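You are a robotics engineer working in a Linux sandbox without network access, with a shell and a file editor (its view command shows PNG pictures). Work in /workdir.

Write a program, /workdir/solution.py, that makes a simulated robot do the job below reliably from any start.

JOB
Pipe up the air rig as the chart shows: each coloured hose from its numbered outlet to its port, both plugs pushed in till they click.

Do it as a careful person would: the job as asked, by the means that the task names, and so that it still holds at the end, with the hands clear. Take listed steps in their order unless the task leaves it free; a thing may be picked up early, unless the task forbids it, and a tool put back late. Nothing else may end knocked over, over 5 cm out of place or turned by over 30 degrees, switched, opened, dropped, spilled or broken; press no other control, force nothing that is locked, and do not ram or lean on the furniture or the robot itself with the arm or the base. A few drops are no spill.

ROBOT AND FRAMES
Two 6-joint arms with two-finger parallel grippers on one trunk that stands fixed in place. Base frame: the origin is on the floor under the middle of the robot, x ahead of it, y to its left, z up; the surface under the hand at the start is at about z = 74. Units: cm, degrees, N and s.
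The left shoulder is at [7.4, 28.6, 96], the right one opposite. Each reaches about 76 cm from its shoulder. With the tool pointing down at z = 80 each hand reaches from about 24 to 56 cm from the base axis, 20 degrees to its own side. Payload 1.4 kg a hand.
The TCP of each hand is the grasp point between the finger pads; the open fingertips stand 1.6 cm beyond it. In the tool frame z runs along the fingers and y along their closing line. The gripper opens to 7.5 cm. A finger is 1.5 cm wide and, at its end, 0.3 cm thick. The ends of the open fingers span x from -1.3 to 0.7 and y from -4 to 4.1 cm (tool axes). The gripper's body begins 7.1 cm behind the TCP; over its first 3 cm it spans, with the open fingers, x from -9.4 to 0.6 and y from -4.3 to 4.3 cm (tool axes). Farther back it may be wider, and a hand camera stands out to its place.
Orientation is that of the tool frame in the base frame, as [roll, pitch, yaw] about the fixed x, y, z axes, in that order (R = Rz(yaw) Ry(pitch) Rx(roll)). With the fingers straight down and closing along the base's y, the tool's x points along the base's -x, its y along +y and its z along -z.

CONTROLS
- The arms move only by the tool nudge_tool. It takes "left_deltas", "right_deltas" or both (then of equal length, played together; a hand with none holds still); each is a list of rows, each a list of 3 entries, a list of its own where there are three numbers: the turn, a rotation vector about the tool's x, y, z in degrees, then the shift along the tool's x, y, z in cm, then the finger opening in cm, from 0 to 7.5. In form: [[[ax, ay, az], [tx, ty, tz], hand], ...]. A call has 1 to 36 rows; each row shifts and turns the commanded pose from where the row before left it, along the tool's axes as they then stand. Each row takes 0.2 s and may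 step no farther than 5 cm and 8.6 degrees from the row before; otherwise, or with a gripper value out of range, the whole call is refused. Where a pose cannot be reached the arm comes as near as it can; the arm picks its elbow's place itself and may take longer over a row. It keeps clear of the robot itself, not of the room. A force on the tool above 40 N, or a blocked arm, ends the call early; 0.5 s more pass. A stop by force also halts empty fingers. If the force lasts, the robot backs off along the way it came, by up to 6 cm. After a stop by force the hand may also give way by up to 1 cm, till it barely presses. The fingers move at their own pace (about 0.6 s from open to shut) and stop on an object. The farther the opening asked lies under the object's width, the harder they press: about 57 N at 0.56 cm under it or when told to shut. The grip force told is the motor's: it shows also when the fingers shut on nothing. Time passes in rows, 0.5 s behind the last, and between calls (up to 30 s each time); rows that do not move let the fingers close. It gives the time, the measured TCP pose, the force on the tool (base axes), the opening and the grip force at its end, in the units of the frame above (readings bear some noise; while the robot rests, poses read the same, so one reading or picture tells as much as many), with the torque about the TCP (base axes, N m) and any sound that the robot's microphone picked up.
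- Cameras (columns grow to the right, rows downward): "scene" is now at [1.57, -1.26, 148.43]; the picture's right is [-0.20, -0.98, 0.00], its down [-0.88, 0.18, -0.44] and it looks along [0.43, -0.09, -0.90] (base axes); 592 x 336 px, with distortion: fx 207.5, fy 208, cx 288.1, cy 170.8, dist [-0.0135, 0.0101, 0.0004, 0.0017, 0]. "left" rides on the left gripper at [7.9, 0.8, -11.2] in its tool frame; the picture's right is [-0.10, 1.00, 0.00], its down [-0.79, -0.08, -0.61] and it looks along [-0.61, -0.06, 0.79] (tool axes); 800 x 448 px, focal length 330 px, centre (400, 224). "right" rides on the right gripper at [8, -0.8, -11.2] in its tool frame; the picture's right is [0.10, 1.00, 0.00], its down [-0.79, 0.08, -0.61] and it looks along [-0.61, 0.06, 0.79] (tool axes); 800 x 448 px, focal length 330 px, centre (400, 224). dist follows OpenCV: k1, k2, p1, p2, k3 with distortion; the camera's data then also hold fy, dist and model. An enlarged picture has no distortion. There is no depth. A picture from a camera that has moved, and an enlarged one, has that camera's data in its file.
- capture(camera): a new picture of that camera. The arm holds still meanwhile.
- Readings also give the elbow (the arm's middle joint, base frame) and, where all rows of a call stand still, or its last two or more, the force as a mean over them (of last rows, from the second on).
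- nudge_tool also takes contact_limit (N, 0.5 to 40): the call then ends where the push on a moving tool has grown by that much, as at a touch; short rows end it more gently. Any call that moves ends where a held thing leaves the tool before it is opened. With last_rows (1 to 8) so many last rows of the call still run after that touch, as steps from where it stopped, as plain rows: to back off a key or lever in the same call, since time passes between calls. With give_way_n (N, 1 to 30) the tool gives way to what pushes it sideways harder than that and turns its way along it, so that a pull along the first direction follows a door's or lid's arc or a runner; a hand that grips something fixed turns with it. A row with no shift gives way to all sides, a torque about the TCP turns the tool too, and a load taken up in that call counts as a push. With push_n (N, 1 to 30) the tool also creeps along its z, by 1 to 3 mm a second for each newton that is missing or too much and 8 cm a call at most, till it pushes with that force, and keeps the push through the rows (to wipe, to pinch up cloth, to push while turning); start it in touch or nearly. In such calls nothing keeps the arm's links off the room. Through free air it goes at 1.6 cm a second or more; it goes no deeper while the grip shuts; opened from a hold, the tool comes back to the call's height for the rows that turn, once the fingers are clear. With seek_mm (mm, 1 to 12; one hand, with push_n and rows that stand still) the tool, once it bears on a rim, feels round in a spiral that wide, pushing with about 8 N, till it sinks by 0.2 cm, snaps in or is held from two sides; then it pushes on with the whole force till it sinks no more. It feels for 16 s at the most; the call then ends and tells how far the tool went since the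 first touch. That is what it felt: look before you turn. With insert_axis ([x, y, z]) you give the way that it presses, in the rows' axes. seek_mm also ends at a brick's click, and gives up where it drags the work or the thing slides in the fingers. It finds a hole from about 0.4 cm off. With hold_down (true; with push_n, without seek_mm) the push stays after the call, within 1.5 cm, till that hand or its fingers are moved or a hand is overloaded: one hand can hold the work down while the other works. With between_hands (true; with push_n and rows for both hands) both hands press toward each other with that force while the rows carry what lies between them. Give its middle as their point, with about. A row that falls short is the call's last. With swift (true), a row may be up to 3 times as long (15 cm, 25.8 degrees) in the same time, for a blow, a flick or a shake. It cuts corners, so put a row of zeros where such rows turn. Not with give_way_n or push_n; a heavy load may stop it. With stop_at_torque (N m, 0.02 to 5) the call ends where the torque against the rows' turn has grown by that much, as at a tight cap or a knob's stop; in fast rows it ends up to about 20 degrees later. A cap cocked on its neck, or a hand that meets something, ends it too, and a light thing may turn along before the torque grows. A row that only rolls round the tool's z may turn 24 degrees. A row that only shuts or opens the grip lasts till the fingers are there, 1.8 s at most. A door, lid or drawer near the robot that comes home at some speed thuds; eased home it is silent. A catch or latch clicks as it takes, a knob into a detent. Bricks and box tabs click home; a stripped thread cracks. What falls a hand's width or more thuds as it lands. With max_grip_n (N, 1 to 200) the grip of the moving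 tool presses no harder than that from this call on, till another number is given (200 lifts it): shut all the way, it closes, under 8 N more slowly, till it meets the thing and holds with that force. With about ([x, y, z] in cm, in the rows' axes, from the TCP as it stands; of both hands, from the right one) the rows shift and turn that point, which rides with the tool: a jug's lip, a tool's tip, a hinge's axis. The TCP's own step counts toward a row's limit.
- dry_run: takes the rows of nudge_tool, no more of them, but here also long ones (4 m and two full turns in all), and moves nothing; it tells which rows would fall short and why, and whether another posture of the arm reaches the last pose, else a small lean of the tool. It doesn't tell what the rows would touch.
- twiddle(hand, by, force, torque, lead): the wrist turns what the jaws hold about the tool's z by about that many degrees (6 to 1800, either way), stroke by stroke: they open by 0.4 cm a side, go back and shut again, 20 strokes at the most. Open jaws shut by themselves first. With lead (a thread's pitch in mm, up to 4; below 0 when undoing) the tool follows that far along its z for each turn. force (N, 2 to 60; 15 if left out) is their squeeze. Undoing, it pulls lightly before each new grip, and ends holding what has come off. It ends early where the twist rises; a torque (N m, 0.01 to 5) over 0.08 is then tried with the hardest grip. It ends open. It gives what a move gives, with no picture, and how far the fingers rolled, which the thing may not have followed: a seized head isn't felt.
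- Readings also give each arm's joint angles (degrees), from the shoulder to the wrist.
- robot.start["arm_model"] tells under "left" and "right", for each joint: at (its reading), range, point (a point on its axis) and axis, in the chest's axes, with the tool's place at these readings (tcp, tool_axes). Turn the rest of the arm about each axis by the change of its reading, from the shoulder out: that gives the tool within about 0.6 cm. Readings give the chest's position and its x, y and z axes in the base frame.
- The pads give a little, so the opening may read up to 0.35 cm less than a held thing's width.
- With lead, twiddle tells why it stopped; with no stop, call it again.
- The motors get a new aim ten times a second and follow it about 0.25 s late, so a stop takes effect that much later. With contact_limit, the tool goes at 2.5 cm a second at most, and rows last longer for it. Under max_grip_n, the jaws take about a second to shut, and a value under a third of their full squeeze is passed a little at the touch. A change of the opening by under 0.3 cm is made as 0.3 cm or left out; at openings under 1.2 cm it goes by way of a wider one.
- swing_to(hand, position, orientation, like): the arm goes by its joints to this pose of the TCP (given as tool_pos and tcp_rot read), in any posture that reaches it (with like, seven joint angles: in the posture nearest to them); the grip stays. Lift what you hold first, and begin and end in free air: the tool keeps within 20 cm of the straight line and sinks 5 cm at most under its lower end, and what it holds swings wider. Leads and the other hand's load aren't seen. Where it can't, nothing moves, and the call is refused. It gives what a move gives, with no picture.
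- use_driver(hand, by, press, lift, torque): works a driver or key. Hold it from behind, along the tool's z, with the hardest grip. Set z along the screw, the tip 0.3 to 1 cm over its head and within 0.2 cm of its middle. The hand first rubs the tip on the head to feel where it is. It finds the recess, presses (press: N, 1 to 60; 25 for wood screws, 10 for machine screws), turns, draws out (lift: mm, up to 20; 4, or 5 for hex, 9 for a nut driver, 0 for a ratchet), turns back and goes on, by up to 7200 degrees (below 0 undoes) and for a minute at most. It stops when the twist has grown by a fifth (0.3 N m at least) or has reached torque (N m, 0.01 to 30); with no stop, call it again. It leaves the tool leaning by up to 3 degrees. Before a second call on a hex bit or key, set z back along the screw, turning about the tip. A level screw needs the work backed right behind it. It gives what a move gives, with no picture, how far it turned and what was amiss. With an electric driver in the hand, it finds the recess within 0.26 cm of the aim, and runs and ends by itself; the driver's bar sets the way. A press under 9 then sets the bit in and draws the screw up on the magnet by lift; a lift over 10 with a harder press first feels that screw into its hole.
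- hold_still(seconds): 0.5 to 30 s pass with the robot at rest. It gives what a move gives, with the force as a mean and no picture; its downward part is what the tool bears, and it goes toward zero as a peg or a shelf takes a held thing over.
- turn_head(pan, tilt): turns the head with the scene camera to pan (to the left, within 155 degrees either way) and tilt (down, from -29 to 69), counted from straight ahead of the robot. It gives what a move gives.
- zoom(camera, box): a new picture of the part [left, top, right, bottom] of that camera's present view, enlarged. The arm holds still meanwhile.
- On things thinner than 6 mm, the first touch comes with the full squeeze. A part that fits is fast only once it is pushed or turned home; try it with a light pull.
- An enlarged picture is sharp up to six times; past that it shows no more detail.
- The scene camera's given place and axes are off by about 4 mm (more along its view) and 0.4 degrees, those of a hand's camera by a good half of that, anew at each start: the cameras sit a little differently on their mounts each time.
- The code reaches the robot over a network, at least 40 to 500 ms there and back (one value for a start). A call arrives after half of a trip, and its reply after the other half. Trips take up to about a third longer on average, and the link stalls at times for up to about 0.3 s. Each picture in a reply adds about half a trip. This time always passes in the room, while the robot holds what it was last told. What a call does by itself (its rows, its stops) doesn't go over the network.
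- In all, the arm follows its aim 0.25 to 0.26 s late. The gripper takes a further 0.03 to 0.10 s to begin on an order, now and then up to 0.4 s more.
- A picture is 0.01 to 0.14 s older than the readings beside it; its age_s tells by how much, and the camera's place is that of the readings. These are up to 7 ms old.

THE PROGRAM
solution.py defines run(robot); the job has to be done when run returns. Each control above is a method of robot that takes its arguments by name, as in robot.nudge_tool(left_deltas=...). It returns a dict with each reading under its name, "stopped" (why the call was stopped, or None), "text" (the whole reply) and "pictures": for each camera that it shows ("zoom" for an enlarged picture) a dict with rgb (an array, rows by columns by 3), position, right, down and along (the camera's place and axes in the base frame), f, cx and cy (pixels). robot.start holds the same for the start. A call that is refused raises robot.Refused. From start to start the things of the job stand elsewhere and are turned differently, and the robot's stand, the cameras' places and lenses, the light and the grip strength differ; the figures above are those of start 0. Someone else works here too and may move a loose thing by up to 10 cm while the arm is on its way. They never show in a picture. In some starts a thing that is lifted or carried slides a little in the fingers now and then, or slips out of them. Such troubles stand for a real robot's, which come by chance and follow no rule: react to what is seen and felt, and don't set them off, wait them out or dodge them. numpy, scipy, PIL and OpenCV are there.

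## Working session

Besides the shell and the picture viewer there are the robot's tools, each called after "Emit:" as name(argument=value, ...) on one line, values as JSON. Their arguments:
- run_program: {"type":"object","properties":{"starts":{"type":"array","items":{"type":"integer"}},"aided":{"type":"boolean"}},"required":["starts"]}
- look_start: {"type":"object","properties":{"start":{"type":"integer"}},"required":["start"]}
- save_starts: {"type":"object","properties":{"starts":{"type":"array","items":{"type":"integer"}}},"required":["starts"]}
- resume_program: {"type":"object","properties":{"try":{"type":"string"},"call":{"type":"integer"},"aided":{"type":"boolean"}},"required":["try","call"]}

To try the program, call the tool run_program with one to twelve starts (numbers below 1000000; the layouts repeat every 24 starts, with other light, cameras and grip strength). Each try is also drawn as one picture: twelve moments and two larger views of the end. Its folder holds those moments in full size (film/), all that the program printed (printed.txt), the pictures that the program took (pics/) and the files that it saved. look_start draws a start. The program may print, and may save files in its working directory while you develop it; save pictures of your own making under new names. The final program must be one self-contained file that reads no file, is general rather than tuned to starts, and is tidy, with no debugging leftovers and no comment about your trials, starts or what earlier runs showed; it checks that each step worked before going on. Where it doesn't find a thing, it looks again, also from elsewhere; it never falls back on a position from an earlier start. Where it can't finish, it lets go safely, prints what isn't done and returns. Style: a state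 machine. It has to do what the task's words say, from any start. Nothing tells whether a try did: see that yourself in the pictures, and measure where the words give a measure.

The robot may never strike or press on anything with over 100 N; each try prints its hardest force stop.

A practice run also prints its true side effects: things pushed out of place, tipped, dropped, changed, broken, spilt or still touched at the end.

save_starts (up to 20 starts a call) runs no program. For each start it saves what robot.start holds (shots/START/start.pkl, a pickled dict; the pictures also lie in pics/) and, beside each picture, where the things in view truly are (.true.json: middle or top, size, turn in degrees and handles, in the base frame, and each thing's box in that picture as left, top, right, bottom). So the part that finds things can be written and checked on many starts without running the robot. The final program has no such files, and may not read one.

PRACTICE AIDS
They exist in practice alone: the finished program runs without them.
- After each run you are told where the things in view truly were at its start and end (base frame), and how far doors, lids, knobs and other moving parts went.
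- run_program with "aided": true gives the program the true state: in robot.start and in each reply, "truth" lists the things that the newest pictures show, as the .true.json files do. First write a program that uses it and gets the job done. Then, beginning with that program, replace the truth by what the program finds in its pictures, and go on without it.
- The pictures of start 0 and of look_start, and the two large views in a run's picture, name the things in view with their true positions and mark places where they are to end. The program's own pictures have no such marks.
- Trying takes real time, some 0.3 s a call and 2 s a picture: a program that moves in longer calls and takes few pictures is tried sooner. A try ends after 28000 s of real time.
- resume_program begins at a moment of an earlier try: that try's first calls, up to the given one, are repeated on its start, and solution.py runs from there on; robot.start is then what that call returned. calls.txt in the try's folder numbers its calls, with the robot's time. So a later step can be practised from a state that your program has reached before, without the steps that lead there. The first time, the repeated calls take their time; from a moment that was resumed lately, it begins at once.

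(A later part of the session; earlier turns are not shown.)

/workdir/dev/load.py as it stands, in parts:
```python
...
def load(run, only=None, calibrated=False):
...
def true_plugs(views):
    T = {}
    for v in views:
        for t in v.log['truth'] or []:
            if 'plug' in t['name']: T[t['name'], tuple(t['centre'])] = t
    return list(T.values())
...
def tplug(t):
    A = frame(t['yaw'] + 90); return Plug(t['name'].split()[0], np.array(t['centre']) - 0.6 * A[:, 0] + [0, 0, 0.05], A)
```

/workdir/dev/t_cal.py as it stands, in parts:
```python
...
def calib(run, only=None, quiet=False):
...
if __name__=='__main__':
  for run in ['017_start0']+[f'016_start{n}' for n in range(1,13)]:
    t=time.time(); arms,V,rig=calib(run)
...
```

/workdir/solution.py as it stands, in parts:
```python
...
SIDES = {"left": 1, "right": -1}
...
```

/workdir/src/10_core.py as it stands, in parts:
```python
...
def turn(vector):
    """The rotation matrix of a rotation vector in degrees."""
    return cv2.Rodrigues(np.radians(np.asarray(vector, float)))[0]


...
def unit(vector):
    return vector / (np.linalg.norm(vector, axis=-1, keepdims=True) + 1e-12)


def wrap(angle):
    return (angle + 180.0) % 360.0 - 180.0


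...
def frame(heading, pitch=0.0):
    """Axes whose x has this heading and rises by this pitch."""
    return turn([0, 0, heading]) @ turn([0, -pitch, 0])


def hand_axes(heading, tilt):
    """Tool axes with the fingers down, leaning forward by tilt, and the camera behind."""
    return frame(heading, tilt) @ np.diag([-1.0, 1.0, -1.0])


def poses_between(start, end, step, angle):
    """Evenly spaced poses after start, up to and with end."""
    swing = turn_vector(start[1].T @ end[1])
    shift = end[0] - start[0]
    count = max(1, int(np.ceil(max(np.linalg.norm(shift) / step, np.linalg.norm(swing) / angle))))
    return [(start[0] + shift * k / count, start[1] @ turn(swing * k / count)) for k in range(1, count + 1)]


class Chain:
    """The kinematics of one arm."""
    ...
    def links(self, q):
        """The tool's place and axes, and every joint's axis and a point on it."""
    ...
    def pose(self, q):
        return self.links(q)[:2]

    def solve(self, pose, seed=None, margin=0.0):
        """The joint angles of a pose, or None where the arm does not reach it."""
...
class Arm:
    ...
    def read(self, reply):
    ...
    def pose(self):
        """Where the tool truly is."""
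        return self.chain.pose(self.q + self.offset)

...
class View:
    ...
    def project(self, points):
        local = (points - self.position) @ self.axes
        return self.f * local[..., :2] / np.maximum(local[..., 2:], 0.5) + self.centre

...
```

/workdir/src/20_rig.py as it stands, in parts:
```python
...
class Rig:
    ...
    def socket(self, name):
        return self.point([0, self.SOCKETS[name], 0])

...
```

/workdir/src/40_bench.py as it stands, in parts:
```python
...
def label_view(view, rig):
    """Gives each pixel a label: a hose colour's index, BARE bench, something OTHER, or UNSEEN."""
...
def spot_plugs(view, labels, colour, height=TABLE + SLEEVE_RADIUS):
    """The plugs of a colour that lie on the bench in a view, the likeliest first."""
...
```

View /workdir/v/a.png

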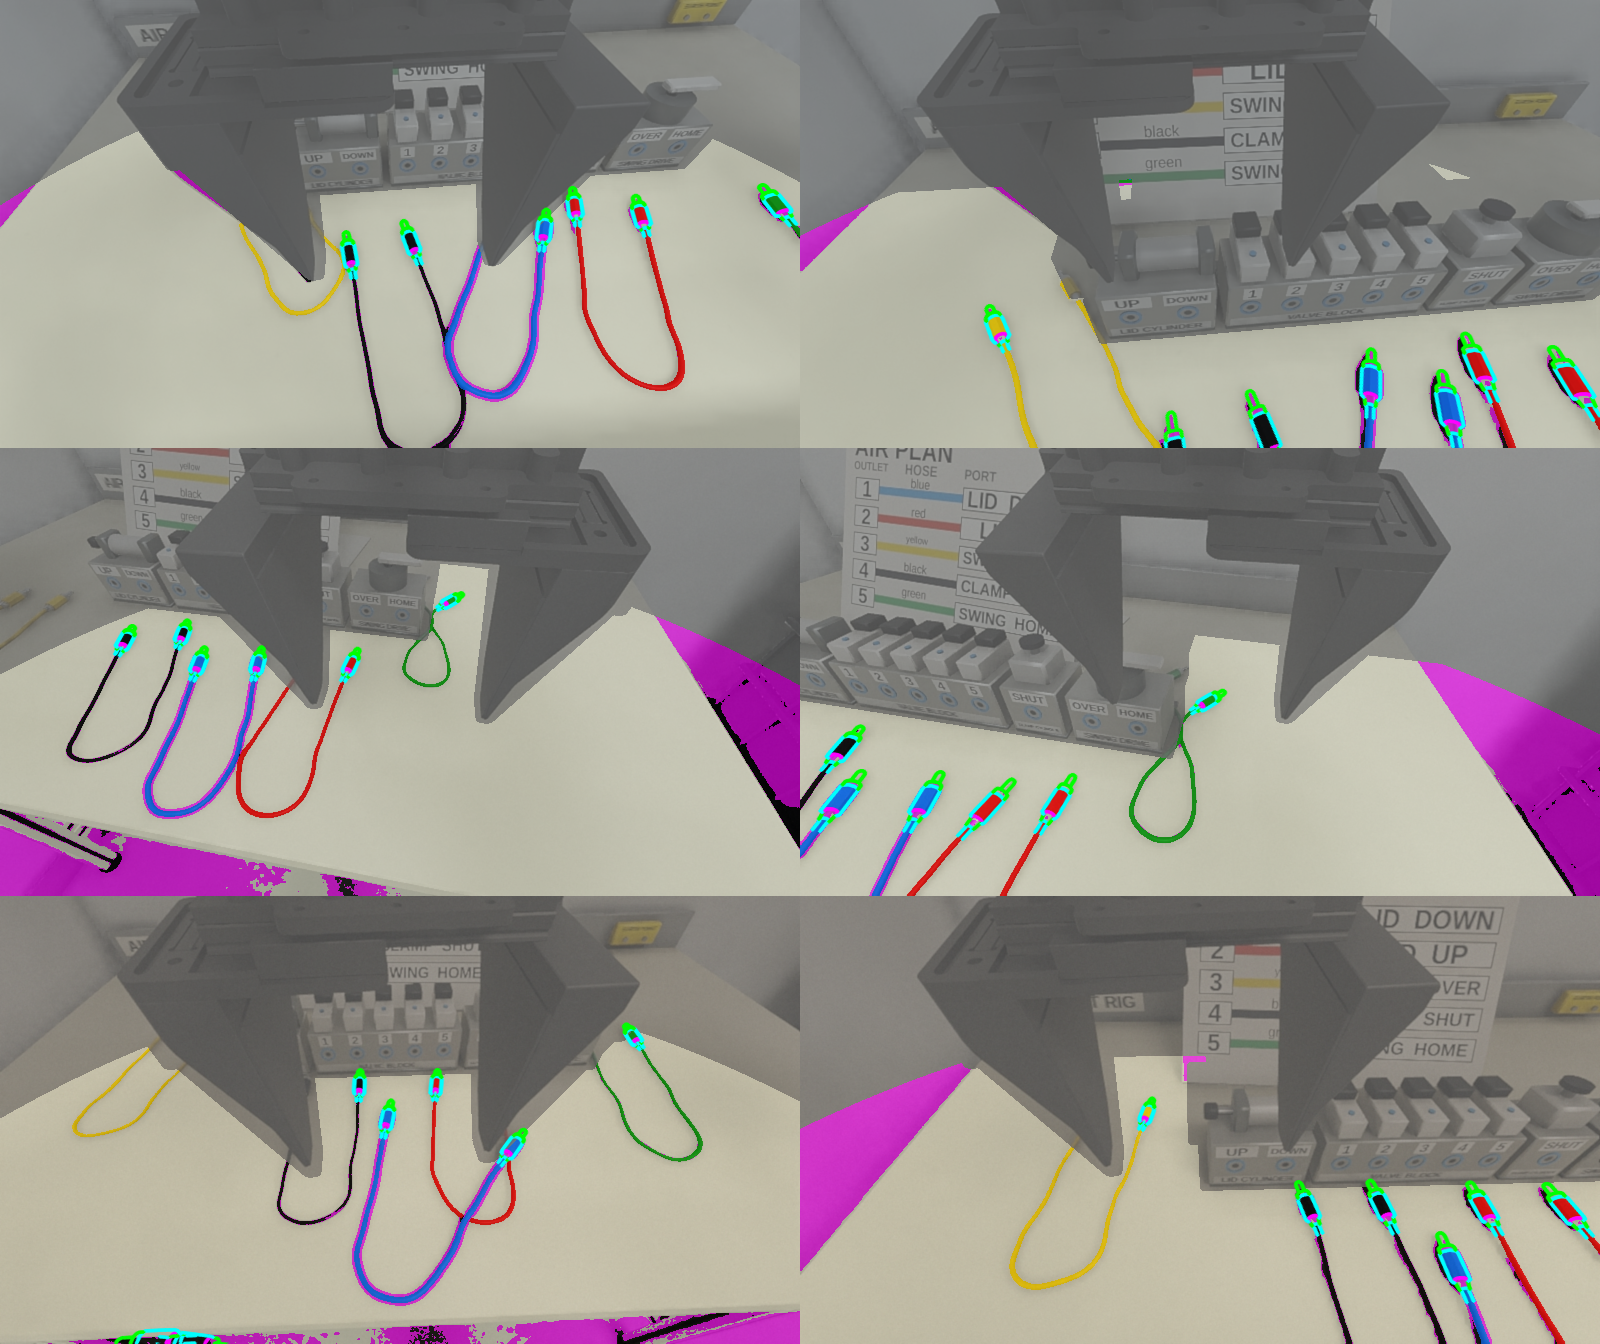

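```bash
cd /workdir/dev; cat > t_obs.py <<'E'
from t_cal import *
D={}
def tips(v):
    out=[]
    g=cv2.GaussianBlur(v.rgb.astype(np.float32).max(2),(0,0),0.7)
    for s in (-1,1):
        u=v.project(v.tool[0]+v.tool[1]@[0.4,s*3.9,1.6]); c=np.int32(u)
        w=cv2.resize(g[c[1]-22:c[1]+22,c[0]-22:c[0]+22],None,fx=4,fy=4,interpolation=cv2.INTER_CUBIC)
        lo,hi=np.percentile(w,3),np.percentile(w,70)
        if np.percentile(w[:24],3)<0.8*hi or lo>0.5*hi: out.append([np.nan]*2); continue
        n,lab,st,ce=cv2.connectedComponentsWithStats(np.uint8(w<(lo+hi)/2))
        k=1+st[1:,4].argmax(); p=np.argwhere(lab==k)[:16*60][:,::-1]
        out.append((p.mean(0)+.5)/4-.5+c-22)
    return np.array(out)
for run in ['017_start0']+[f'016_start{n}' for n in range(1,13)]:
    arms,V,rig=calib(run,quiet=True); T=[tplug(t) for t in true_plugs(V) if t['centre'][2]<74.65]; S=[]; TP={}
    for v in V:
        if v.log['box'] is not None or v.opening<7: continue
        o=arms['right' if v.arm.side=='left' else 'left']; o.q=o.chain.solve((np.array([27,38*SIDES[o.side],97.]),hand_axes(0,5)))
        TP.setdefault(v.arm.side,[]).append(tips(v))
        lab=label_view(v,rig); X=[];U=[]
        for c in COLOURS:
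            for p in spot_plugs(v,lab,c):
                t=min((t for t in T if t.colour==c),key=lambda t:np.linalg.norm(t.place-p.place),default=None)
                if t and p.score>0.45 and np.linalg.norm(t.place-p.place)<3 and abs(wrap(t.heading-p.heading))<12: X.append(t.place); U.append(v.project(p.place))
        k=np.zeros(0,int); px=np.zeros((0,2))
        for w,n,p in rig.sightings:
            if w is v:
                ok=np.linalg.norm(p-v.project(np.array([rig.socket(k) for k in n])),axis=1)<0.6
                k=np.array([list(Rig.SOCKETS).index(k) for k in n])[ok]; px=p[ok]
        S.append(dict(s=v.arm.side,q=v.q,g=v.given,f=v.f,c=v.centre,k=k,p=px,X=np.array(X).reshape(-1,3),U=np.array(U).reshape(-1,2)))
    TP={s:np.nanmedian(t,0) for s,t in TP.items()}
    for s in TP:
        v=[v for v in V if v.arm.side==s][0]; r=np.c_[(TP[s]-v.centre)/v.f,[1,1]]@v.given[1].T
        k=7.8/(r[1,1]/r[1,2]-r[0,1]/r[0,2]); P=v.given[0]+r/r[:,2:]*k
        print(run,s,TP[s].ravel(),P.mean(0),'dx %.2f'%(P[1,0]-P[0,0]),v.given[0],v.f)
    D[run]=(S,rig.place,TP)
pickle.dump(D,open('obs.pkl','wb'))
E
python t_obs.py 2>&1 | grep -v Warn
```

```text
  TP={s:np.nanmedian(t,0) for s,t in TP.items()}
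017_start0 left [312.72 193.81 487.71 179.08] [ 0.32 -0.06  1.35] dx 0.02 [  7.95   0.73 -11.21] 329.7
017_start0 right [311.2  173.22 496.67 188.96] [0.92 0.15 0.78] dx 0.01 [  7.91  -0.78 -11.2 ] 329.7
016_start1 left [306.7  185.05 491.   168.51] [1.01 0.02 0.97] dx 0.03 [  7.91   0.79 -11.2 ] 329.7
016_start1 right [307.84 182.13 483.29 196.78] [ 0.2  -0.13  1.29] dx -0.01 [  7.93  -0.77 -11.17] 329.7
016_start2 left [   nan    nan 488.01 172.49] [nan nan nan] dx nan [  7.89   0.73 -11.21] 329.7
016_start2 right [305.43 176.21 485.23 190.86] [ 0.52 -0.19  1.13] dx 0.02 [  7.86  -0.8  -11.19] 329.7
016_start3 left [317.82 188.71 488.42 174.5 ] [0.3  0.17 1.76] dx 0.00 [  7.98   0.79 -11.27] 329.7
016_start3 right [304.17 178.36 480.76 192.55] [ 0.4  -0.28  1.31] dx 0.03 [  7.98  -0.77 -11.17] 329.7
016_start4 left [312.18 188.82 497.76 166.15] [1.07 0.24 0.81] dx 0.31 [  7.96   0.8  -11.23] 329.7
016_start4 right [311.27 175.7  487.42 190.05] [0.59 0.03 1.39] dx 0.02 [  8.03  -0.71 -11.2 ] 329.7
016_start5 left [306.43 181.91 488.03 170.75] [ 0.94 -0.05  1.2 ] dx -0.21 [  7.92   0.8  -11.21] 329.7
016_start5 right [310.36 176.61 485.07 189.42] [ 0.4  -0.04  1.49] dx 0.10 [  7.93  -0.74 -11.21] 329.7
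016_start6 left [315.08 194.44 484.43 180.61] [-0.03 -0.    1.74] dx -0.02 [  7.9    0.82 -11.21] 329.7
016_start6 right [307.39 168.52 491.56 183.56] [ 1.08 -0.    1.05] dx 0.04 [  7.97  -0.74 -11.17] 329.7
016_start7 left [298.36 188.72 484.74 169.44] [ 1.12 -0.3   0.71] dx 0.14 [  7.95   0.78 -11.24] 329.7
016_start7 right [313.57 180.45 486.49 195.49] [0.24 0.08 1.51] dx -0.04 [  8.    -0.75 -11.16] 329.7
016_start8 left [312.18 186.77 487.43 171.26] [ 0.59 -0.03  1.5 ] dx 0.02 [  7.95   0.74 -11.24] 329.7
016_start8 right [308.4  170.97 485.59 185.65] [ 0.7  -0.16  1.47] dx 0.02 [  7.96  -0.83 -11.17] 329.7
016_start9 left [309.25 192.79 490.17 178.5 ] [0.55 0.07 0.96] dx -0.04 [  7.91   0.83 -11.22] 329.7
016_start9 right [311.15 176.25 490.93 191.84] [0.65 0.16 1.07] dx -0.01 [  7.99  -0.71 -11.21] 329.7
016_start10 left [309.15 189.75 490.08 179.75] [0.55 0.02 1.03] dx -0.27 [  7.9    0.75 -11.21] 329.7
016_start10 right [313.82 174.4  483.23 185.85] [0.24 0.02 2.03] dx 0.15 [  7.9   -0.75 -11.15] 329.7
016_start11 left [307.93 191.39 483.39 176.01] [ 0.49 -0.14  1.41] dx 0.03 [  7.97   0.79 -11.19] 329.7
016_start11 right [314.02 180.05 485.13 191.14] [0.22 0.04 1.72] dx 0.18 [  7.99  -0.81 -11.18] 329.7
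016_start12 left [311.19 195.88 493.61 180.86] [0.55 0.1  0.8 ] dx -0.00 [  7.93   0.75 -11.21] 329.7
016_start12 right [312.16 176.78 491.15 191.2 ] [0.55 0.11 1.19] dx 0.05 [  7.9   -0.78 -11.17] 329.7
```

```bash
cd /workdir/dev; cat > t_model.py <<'E'
from t_cal import *
D=pickle.load(open('obs.pkl','rb')); Y=np.array(list(Rig.SOCKETS.values()))
TIPS=np.array([[.57,-3.9,1.27],[.57,3.9,1.27]])
def grav(ch,q):
    pl,R,ax,pt=ch.links(q); m=pt[5]+R[:,2]*3
    G=np.cross(m-pt,[0,0,-1]); G[1]+=0.8*np.cross((pt[2]+pt[3])/2-pt[1],[0,0,-1])+0.5*np.cross((pt[1]+pt[2])/2-pt[1],[0,0,-1]); G[2]+=0.8*np.cross((pt[2]+pt[3])/2-pt[2],[0,0,-1])
    return (G*ax).sum(1)/np.array([1,70,40,10,10,10])
def fit(run,sig,mean={},plugs=True,yaw=10,zr=0.3):
    S,place,TP=D[run]; st=pickle.load(open(f'/workdir/runs/{run}/log.pkl','rb'))['start']; ch={s:Chain(st,s) for s in SIDES}
    for o in S: o['G']=grav(ch[o['s']],o['q'])
    names=list(sig); sizes=[len(sig[k]) for k in names]; pri=np.concatenate([sig[k] for k in names]); N=len(pri)
    def unpack(x): return {k:v+mean.get(k,0) for k,v in zip(names,np.split(x,np.cumsum(sizes)[:-1]))}
    def res(x,raw=False):
        out=[]; out2=[]; tp={}; E=[]; P={'left':unpack(x[:N]),'right':unpack(x[N:2*N])}; r=x[2*N:]
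        for o in S:
            s=o['s']; a=P[s]; g=o['g']; pl,R=ch[s].pose(o['q']+a['off']+a.get('grav',0)*o['G']); f=o['f']*(1+a.get('f',0))
            cl=g[0]+g[1]@a['mt']; Al=turn(a['mr'])@g[1]; C=pl+R@cl+a.get('base',0); A=R@Al
            pr=lambda L:f*L[:,:2]/L[:,2:]+o['c']
            k=o['k']; X=np.c_[0*k,Y[k],0*k]@frame(r[2]).T+[r[0],r[1],77.6+r[3]]
            out.append((pr((X-C)@A)-o['p']).ravel()); out2.append((pr((o['X']-C)@A)-o['U']).ravel())
            d=np.c_[(o['U']-o['c'])/f,np.ones(len(o['U']))]@A.T; E.append(C+d*(74.65-C[2])/d[:,2:]-o['X'])
            if s not in tp: tp[s]=np.nan_to_num(pr((TIPS-cl)@Al)-TP[s]).ravel()
        o=np.concatenate(out); o2=np.concatenate(out2); E=np.vstack(E)
        return (o.std(),np.median(abs(o2))*1.48,E) if raw else np.r_[o/0.5,o2/1.2*plugs,tp['left']/1,tp['right']/1,x[:2*N]/np.r_[pri,pri],r[2]/yaw,r[3]/zr]
    s=least_squares(res,np.r_[np.zeros(2*N),place,0],x_scale='jac',loss='soft_l1',f_scale=2,max_nfev=15); x=s.x
    return res(x,True),x[2*N:],unpack(x[:N]),unpack(x[N:2*N])
base=dict(off=[.6,1,1,2.5,2,2.],mr=[.2]*3,mt=[.14,.14,.45])
if __name__=='__main__':
  for name,extra in dict(base={},grav=dict(grav=[1e-3,2,2,2,2,2.]),gravf=dict(grav=[1e-3,2,2,2,2,2.],f=[.02]),gravb=dict(grav=[1e-3,2,2,2,2,2.],base=[.5]*3)).items():
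    R=[fit(run,{**base,**extra}) for run in D]
    print(name,'ring',np.mean([r[0][0] for r in R]).round(3),'plug',np.mean([r[0][1] for r in R]).round(3),'E',np.vstack([r[0][2] for r in R]).std(0),'yaw',np.array([r[1][2] for r in R]),'z',np.mean([r[1][3] for r in R]).round(2),np.std([r[1][3] for r in R]).round(2))
    for k in {**base,**extra}: a=np.array([r[i][k] for r in R for i in (2,3)]); print('   ',k,a.mean(0).round(3).tolist(),a.std(0).round(3).tolist())
  print(np.array([r[1][:2] for r in R]).T)
E
time python t_model.py
```

```text
base ring 1.151 plug 1.68 E [0.21 0.33 0.  ] yaw [ 0.02  0.49 -0.02 -0.11 -0.43  0.11  0.05  0.33 -0.02 -0.44  0.27 -0.2   0.31] z 0.05 0.1
    off [-0.472, 0.56, -0.085, 0.631, -0.52, 0.215] [0.607, 0.796, 1.254, 2.247, 1.222, 2.06]
    mr [0.007, -0.683, 0.012] [0.427, 0.268, 0.369]
    mt [0.049, 0.015, -0.127] [0.146, 0.216, 0.488]
grav ring 0.868 plug 1.258 E [0.12 0.24 0.  ] yaw [-0.07  0.23 -0.11  0.03 -0.51  0.09  0.07  0.19  0.02 -0.29  0.07 -0.26  0.07] z -0.02 0.07
    off [-0.442, 0.189, -0.284, 1.141, -0.623, 0.261] [0.72, 1.679, 1.673, 2.629, 1.216, 2.017]
    mr [0.077, -0.238, -0.039] [0.403, 0.349, 0.215]
    mt [0.051, 0.009, 0.219] [0.149, 0.19, 0.53]
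    grav [-0.0, 0.341, -0.576, 1.171, 0.538, -0.0] [0.0, 0.686, 0.754, 0.6, 1.284, 0.001]
gravf ring 0.9 plug 1.533 E [0.15 0.29 0.  ] yaw [-0.03  1.05 -0.09  0.04 -0.52  0.15 -0.18  0.21  0.02 -0.12  0.06 -0.17  0.12] z 0.0 0.13
    off [-0.361, -0.035, -0.085, 0.946, -0.563, 0.242] [0.692, 1.601, 1.802, 2.544, 1.142, 1.981]
    mr [0.083, -0.241, -0.085] [0.347, 0.364, 0.358]
    mt [0.056, 0.003, -0.057] [0.15, 0.191, 0.393]
    grav [-0.0, 0.452, -0.525, 1.102, 0.178, -0.0] [0.0, 0.67, 0.773, 0.69, 2.068, 0.001]
    f [0.01] [0.012]
gravb ring 0.579 plug 1.174 E [0.14 0.23 0.  ] yaw [ 0.07  1.29 -0.1  -0.03 -0.15 -0.03 -0.01  0.01 -0.03 -0.03  0.01 -0.07  0.07] z -0.04 0.15
    off [0.286, -0.925, 1.196, 0.112, -0.229, 0.886] [0.379, 0.795, 0.837, 1.801, 1.141, 2.143]
    mr [0.049, 0.213, 0.057] [0.215, 0.234, 0.224]
    mt [0.021, 0.054, 0.012] [0.133, 0.136, 0.41]
    grav [0.0, 0.975, -0.377, 0.624, -0.231, -0.0] [0.0, 0.361, 0.753, 0.293, 1.586, 0.001]
    base [0.675, 0.112, 0.266] [0.785, 0.347, 0.375]
[[48.42 47.71 48.45 53.42 48.44 48.44 53.43 53.39 53.44 53.36 53.4  48.43 53.43]
 [-4.41  6.47  5.58 10.58  5.59  0.58 10.59 15.59  5.58  0.59  5.61  5.61 15.57]]
real	1m0.210s
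user	1m42.957s
sys	0m0.117s
```

```bash
cd /workdir/dev; export OMP_NUM_THREADS=1 OPENBLAS_NUM_THREADS=1; sed -i "s/s=least_squares(res,np.r_\[np.zeros(2\*N),place,0\],x_scale='jac',loss='soft_l1',f_scale=2,max_nfev=15); x=s.x/s=least_squares(res,np.r_[np.zeros(2*N),place,0],method='lm'); s=least_squares(res,s.x,x_scale=np.r_[pri,pri,1,1,1,1],loss='soft_l1',f_scale=2,max_nfev=15); x=s.x/" t_model.py; cat > t_m2.py <<'E'
from t_model import *
for name,extra in dict(gravb=dict(grav=[1e-3,1,1,1,1,1e-3],base=[1.]*3)).items():
    R=[fit(run,{**base,**extra}) for run in D]
    print(name,'ring',np.array([r[0][0] for r in R]),'plug',np.mean([r[0][1] for r in R]).round(3),'E',np.vstack([r[0][2] for r in R]).std(0),np.vstack([r[0][2] for r in R]).mean(0))
    for k in {**base,**extra}: a=np.array([r[i][k] for r in R for i in (2,3)]); print('   ',k,a.mean(0).round(3).tolist(),a.std(0).round(3).tolist())
    for r in R: print(r[1],r[2]['base'],r[3]['base'],r[2]['off'][:4],r[3]['off'][:4])
E
time python t_m2.py
```

```text
gravb ring [0.44 0.34 0.27 0.45 0.36 0.46 0.46 0.33 0.71 0.46 0.53 0.35 0.3 ] plug 0.657 E [0.08 0.11 0.  ] [-0.01 -0.01  0.  ]
    off [0.29, -1.016, 1.341, 0.044, -0.3, 0.896] [0.367, 0.747, 0.918, 2.003, 1.215, 2.183]
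    mr [0.071, 0.249, 0.03] [0.212, 0.186, 0.134]
    mt [0.021, 0.049, 0.001] [0.132, 0.143, 0.42]
    grav [0.0, 0.998, -0.27, 0.572, 0.009, -0.0] [0.0, 0.311, 0.698, 0.255, 0.786, 0.0]
    base [0.855, 0.109, 0.326] [0.85, 0.35, 0.431]
[48.42 -4.41  0.11 -0.1 ] [0.36 0.31 0.75] [ 1.17 -0.46  0.37] [ 0.19 -0.14  0.27 -0.85] [-0.27  0.73 -1.27  3.12]
[48.43  5.6  -0.02 -0.09] [ 2.56  0.4  -0.37] [ 1.22 -0.38  0.58] [-0.21 -1.36  0.74  4.52] [ 0.08 -0.5   1.09 -0.33]
[48.45  5.58 -0.1  -0.07] [1.4  0.51 0.85] [ 0.92 -0.27  1.03] [-0.36 -0.57  1.7   0.31] [ 0.64 -0.54  2.25 -0.27]
[53.42 10.58 -0.03 -0.05] [-0.46  0.44  0.45] [ 0.81 -0.11 -0.52] [ 0.75 -1.22  1.98 -2.18] [ 0.31 -1.76  0.91  0.97]
[48.44  5.59 -0.14 -0.11] [-0.6  -0.03  0.72] [1.27 0.16 0.51] [-0.17 -2.02  1.59 -4.18] [ 0.24 -1.65  2.5  -0.45]
[48.44  0.58 -0.03 -0.08] [1.08 0.42 0.81] [1.39 0.56 0.03] [-0.34 -0.74  2.38 -1.1 ] [ 0.48 -2.5   3.21  0.47]
[53.42 10.58 -0.02 -0.1 ] [0.5  0.62 0.44] [ 1.43 -0.03 -0.04] [ 0.21 -0.64  0.81 -0.11] [ 0.97 -1.47  3.07  1.24]
[53.4  15.59  0.01 -0.1 ] [ 0.52  0.64 -0.01] [0.2  0.31 0.26] [ 0.52 -0.34  0.47  1.64] [ 0.17 -1.13  1.36 -1.97]
[53.44  5.58 -0.04 -0.07] [0.82 0.27 0.19] [ 2.03 -0.15 -0.43] [ 0.6  -0.94  0.79  0.42] [ 0.24 -1.66  1.87  2.34]
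[53.37  0.59 -0.04 -0.03] [-0.73  0.41  0.23] [ 1.06 -0.04  0.21] [ 0.53 -1.86  1.3  -2.75] [ 0.3  -0.64  1.02  1.8 ]
[53.4   5.61  0.   -0.03] [ 0.9  -0.23  0.62] [-1.22 -0.39 -0.28] [ 0.83 -1.25  1.7  -0.29] [ 0.22 -1.93  1.13 -4.46]
[48.43  5.61 -0.07 -0.09] [ 1.39 -0.07  0.32] [ 1.7  -0.18  0.04] [ 0.7  -1.35  0.9   1.2 ] [ 0.67 -1.08  1.49  1.47]
[53.42 15.57  0.08 -0.08] [0.94 0.53 0.67] [ 1.58 -0.39  1.06] [ 0.37 -0.03  0.39  0.51] [-0.14  0.2   1.24  0.05]
real	0m15.055s
user	0m14.694s
sys	0m0.032s
```

```bash
cd /workdir/dev; export OMP_NUM_THREADS=1 OPENBLAS_NUM_THREADS=1; python - <<'E'
s=open('t_model.py').read()
s=s.replace("pl,R=ch[s].pose(o['q']+a['off']+a.get('grav',0)*o['G']); f=","pl,R,ax,pt=ch[s].links(o['q']+a['off']+a.get('grav',0)*o['G']+a.get('gain',0)*(o['q']-[20,20,100,45,95,20])/57.3+a.get('back',0)*o['B']); pl=pl+(a['len']@unit(np.diff(pt,axis=0)) if 'len' in a else 0)+(R@a['tool'] if 'tool' in a else 0); pl,R=(pt[0]+turn(a['tilt'])@(pl-pt[0]),turn(a['tilt'])@R) if 'tilt' in a else (pl,R); f=")
s=s.replace("    for o in S: o['G']=grav(ch[o['s']],o['q'])\n","""    last={s:ch[s].solve((np.array([27,38*SIDES[s],97.]),hand_axes(0,5))) for s in SIDES}
    for o in S:
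        o['G']=grav(ch[o['s']],o['q']); c=ch[o['s']]; pp=poses_between(c.pose(last[o['s']]),c.pose(o['q']),3.5,7); qq=c.solve(pp[-2],o['q'],-5) if len(pp)>1 else last[o['s']]
        o['B']=np.sign(o['q']-qq); last[o['s']]=o['q']
""")
open('t_model.py','w').write(s)
E
cat > t_m2.py <<'E'
from t_model import *
from multiprocessing import Pool
G=[1e-3,1,1,1,1,1e-3]; base.update(grav=G,back=[.2]*6)
def f(a):
    name,extra=a
    R=[fit(run,{**base,**extra}) for run in list(D)[1:]]
    o=f"{name} ring {np.mean([r[0][0] for r in R]):.3f} plug {np.mean([r[0][1] for r in R]):.3f} E {np.vstack([r[0][2] for r in R]).std(0)} yaw {np.std([r[1][2] for r in R]):.2f}"
    for k in ['grav','back','off']*(name in('none','all'))+list(extra): a=np.array([r[i][k] for r in R for i in (2,3)]); o+=f'\n    {k} {a.mean(0)} {a.std(0)}'
    return o
M=dict(none={},base=dict(base=[1.]*3),len=dict(len=[.5]*5),gain=dict(gain=[2.]*6),tool=dict(tool=[.5]*3),tilt=dict(tilt=[1.,1,1e-3]),all=dict(base=[.5]*3,len=[.3]*5,gain=[1.]*6,tilt=[.5,.5,1e-3]))
for o in Pool(2).imap(f,M.items()): print(o)
E
time python t_m2.py
```

```text
none ring 0.355 plug 0.753 E [0.13 0.17 0.  ] yaw 0.12
    grav [ 0.    0.59 -0.11  0.4  -1.03 -0.  ] [0.   0.38 0.79 0.6  1.58 0.  ]
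    back [-0.09 -0.01  0.07 -0.08 -0.26  0.03] [0.15 0.15 0.15 0.09 0.13 0.17]
    off [-0.46  0.16 -0.95  1.46 -0.62  0.13] [0.61 1.2  1.76 2.83 1.23 2.  ]
base ring 0.174 plug 0.535 E [0.07 0.08 0.  ] yaw 0.05
    base [0.77 0.1  0.14] [0.87 0.27 0.29]
len ring 0.296 plug 0.708 E [0.11 0.15 0.  ] yaw 0.12
    len [-0.09  0.31  0.01 -0.11 -0.03] [0.33 0.5  0.31 0.31 0.31]
gain ring 0.201 plug 0.592 E [0.08 0.09 0.  ] yaw 0.09
    gain [-0.73 -0.67 -0.38  0.31 -0.63 -0.79] [0.81 1.48 0.52 0.47 1.2  0.73]
tool ring 0.328 plug 0.692 E [0.1  0.15 0.  ] yaw 0.08
    tool [-0.18 -0.01  0.21] [0.4  0.28 0.55]
tilt ring 0.297 plug 0.646 E [0.08 0.1  0.  ] yaw 0.07
    tilt [ 0.12 -1.56  0.  ] [0.4  1.03 0.  ]
all ring 0.122 plug 0.417 E [0.05 0.06 0.  ] yaw 0.03
    grav [ 0.    0.09  0.    0.52  0.29 -0.  ] [0.   0.14 0.12 0.28 0.24 0.  ]
    back [-0.16 -0.   -0.02 -0.03 -0.18 -0.  ] [0.06 0.03 0.04 0.03 0.05 0.07]
    off [-0.06  0.17 -0.04  0.62 -0.52  0.49] [0.38 0.19 0.2  1.83 1.25 2.23]
    base [ 0.22  0.06 -0.1 ] [0.74 0.29 0.1 ]
    len [-0.03  0.01  0.04  0.1  -0.11] [0.05 0.08 0.12 0.11 0.1 ]
    gain [-0.52  0.04  0.01  0.11  0.   -0.52] [0.36 0.21 0.21 0.24 0.33 0.33]
    tilt [-0.03 -0.38  0.  ] [0.24 0.22 0.  ]
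real	1m23.473s
user	2m19.029s
sys	0m0.145s
```

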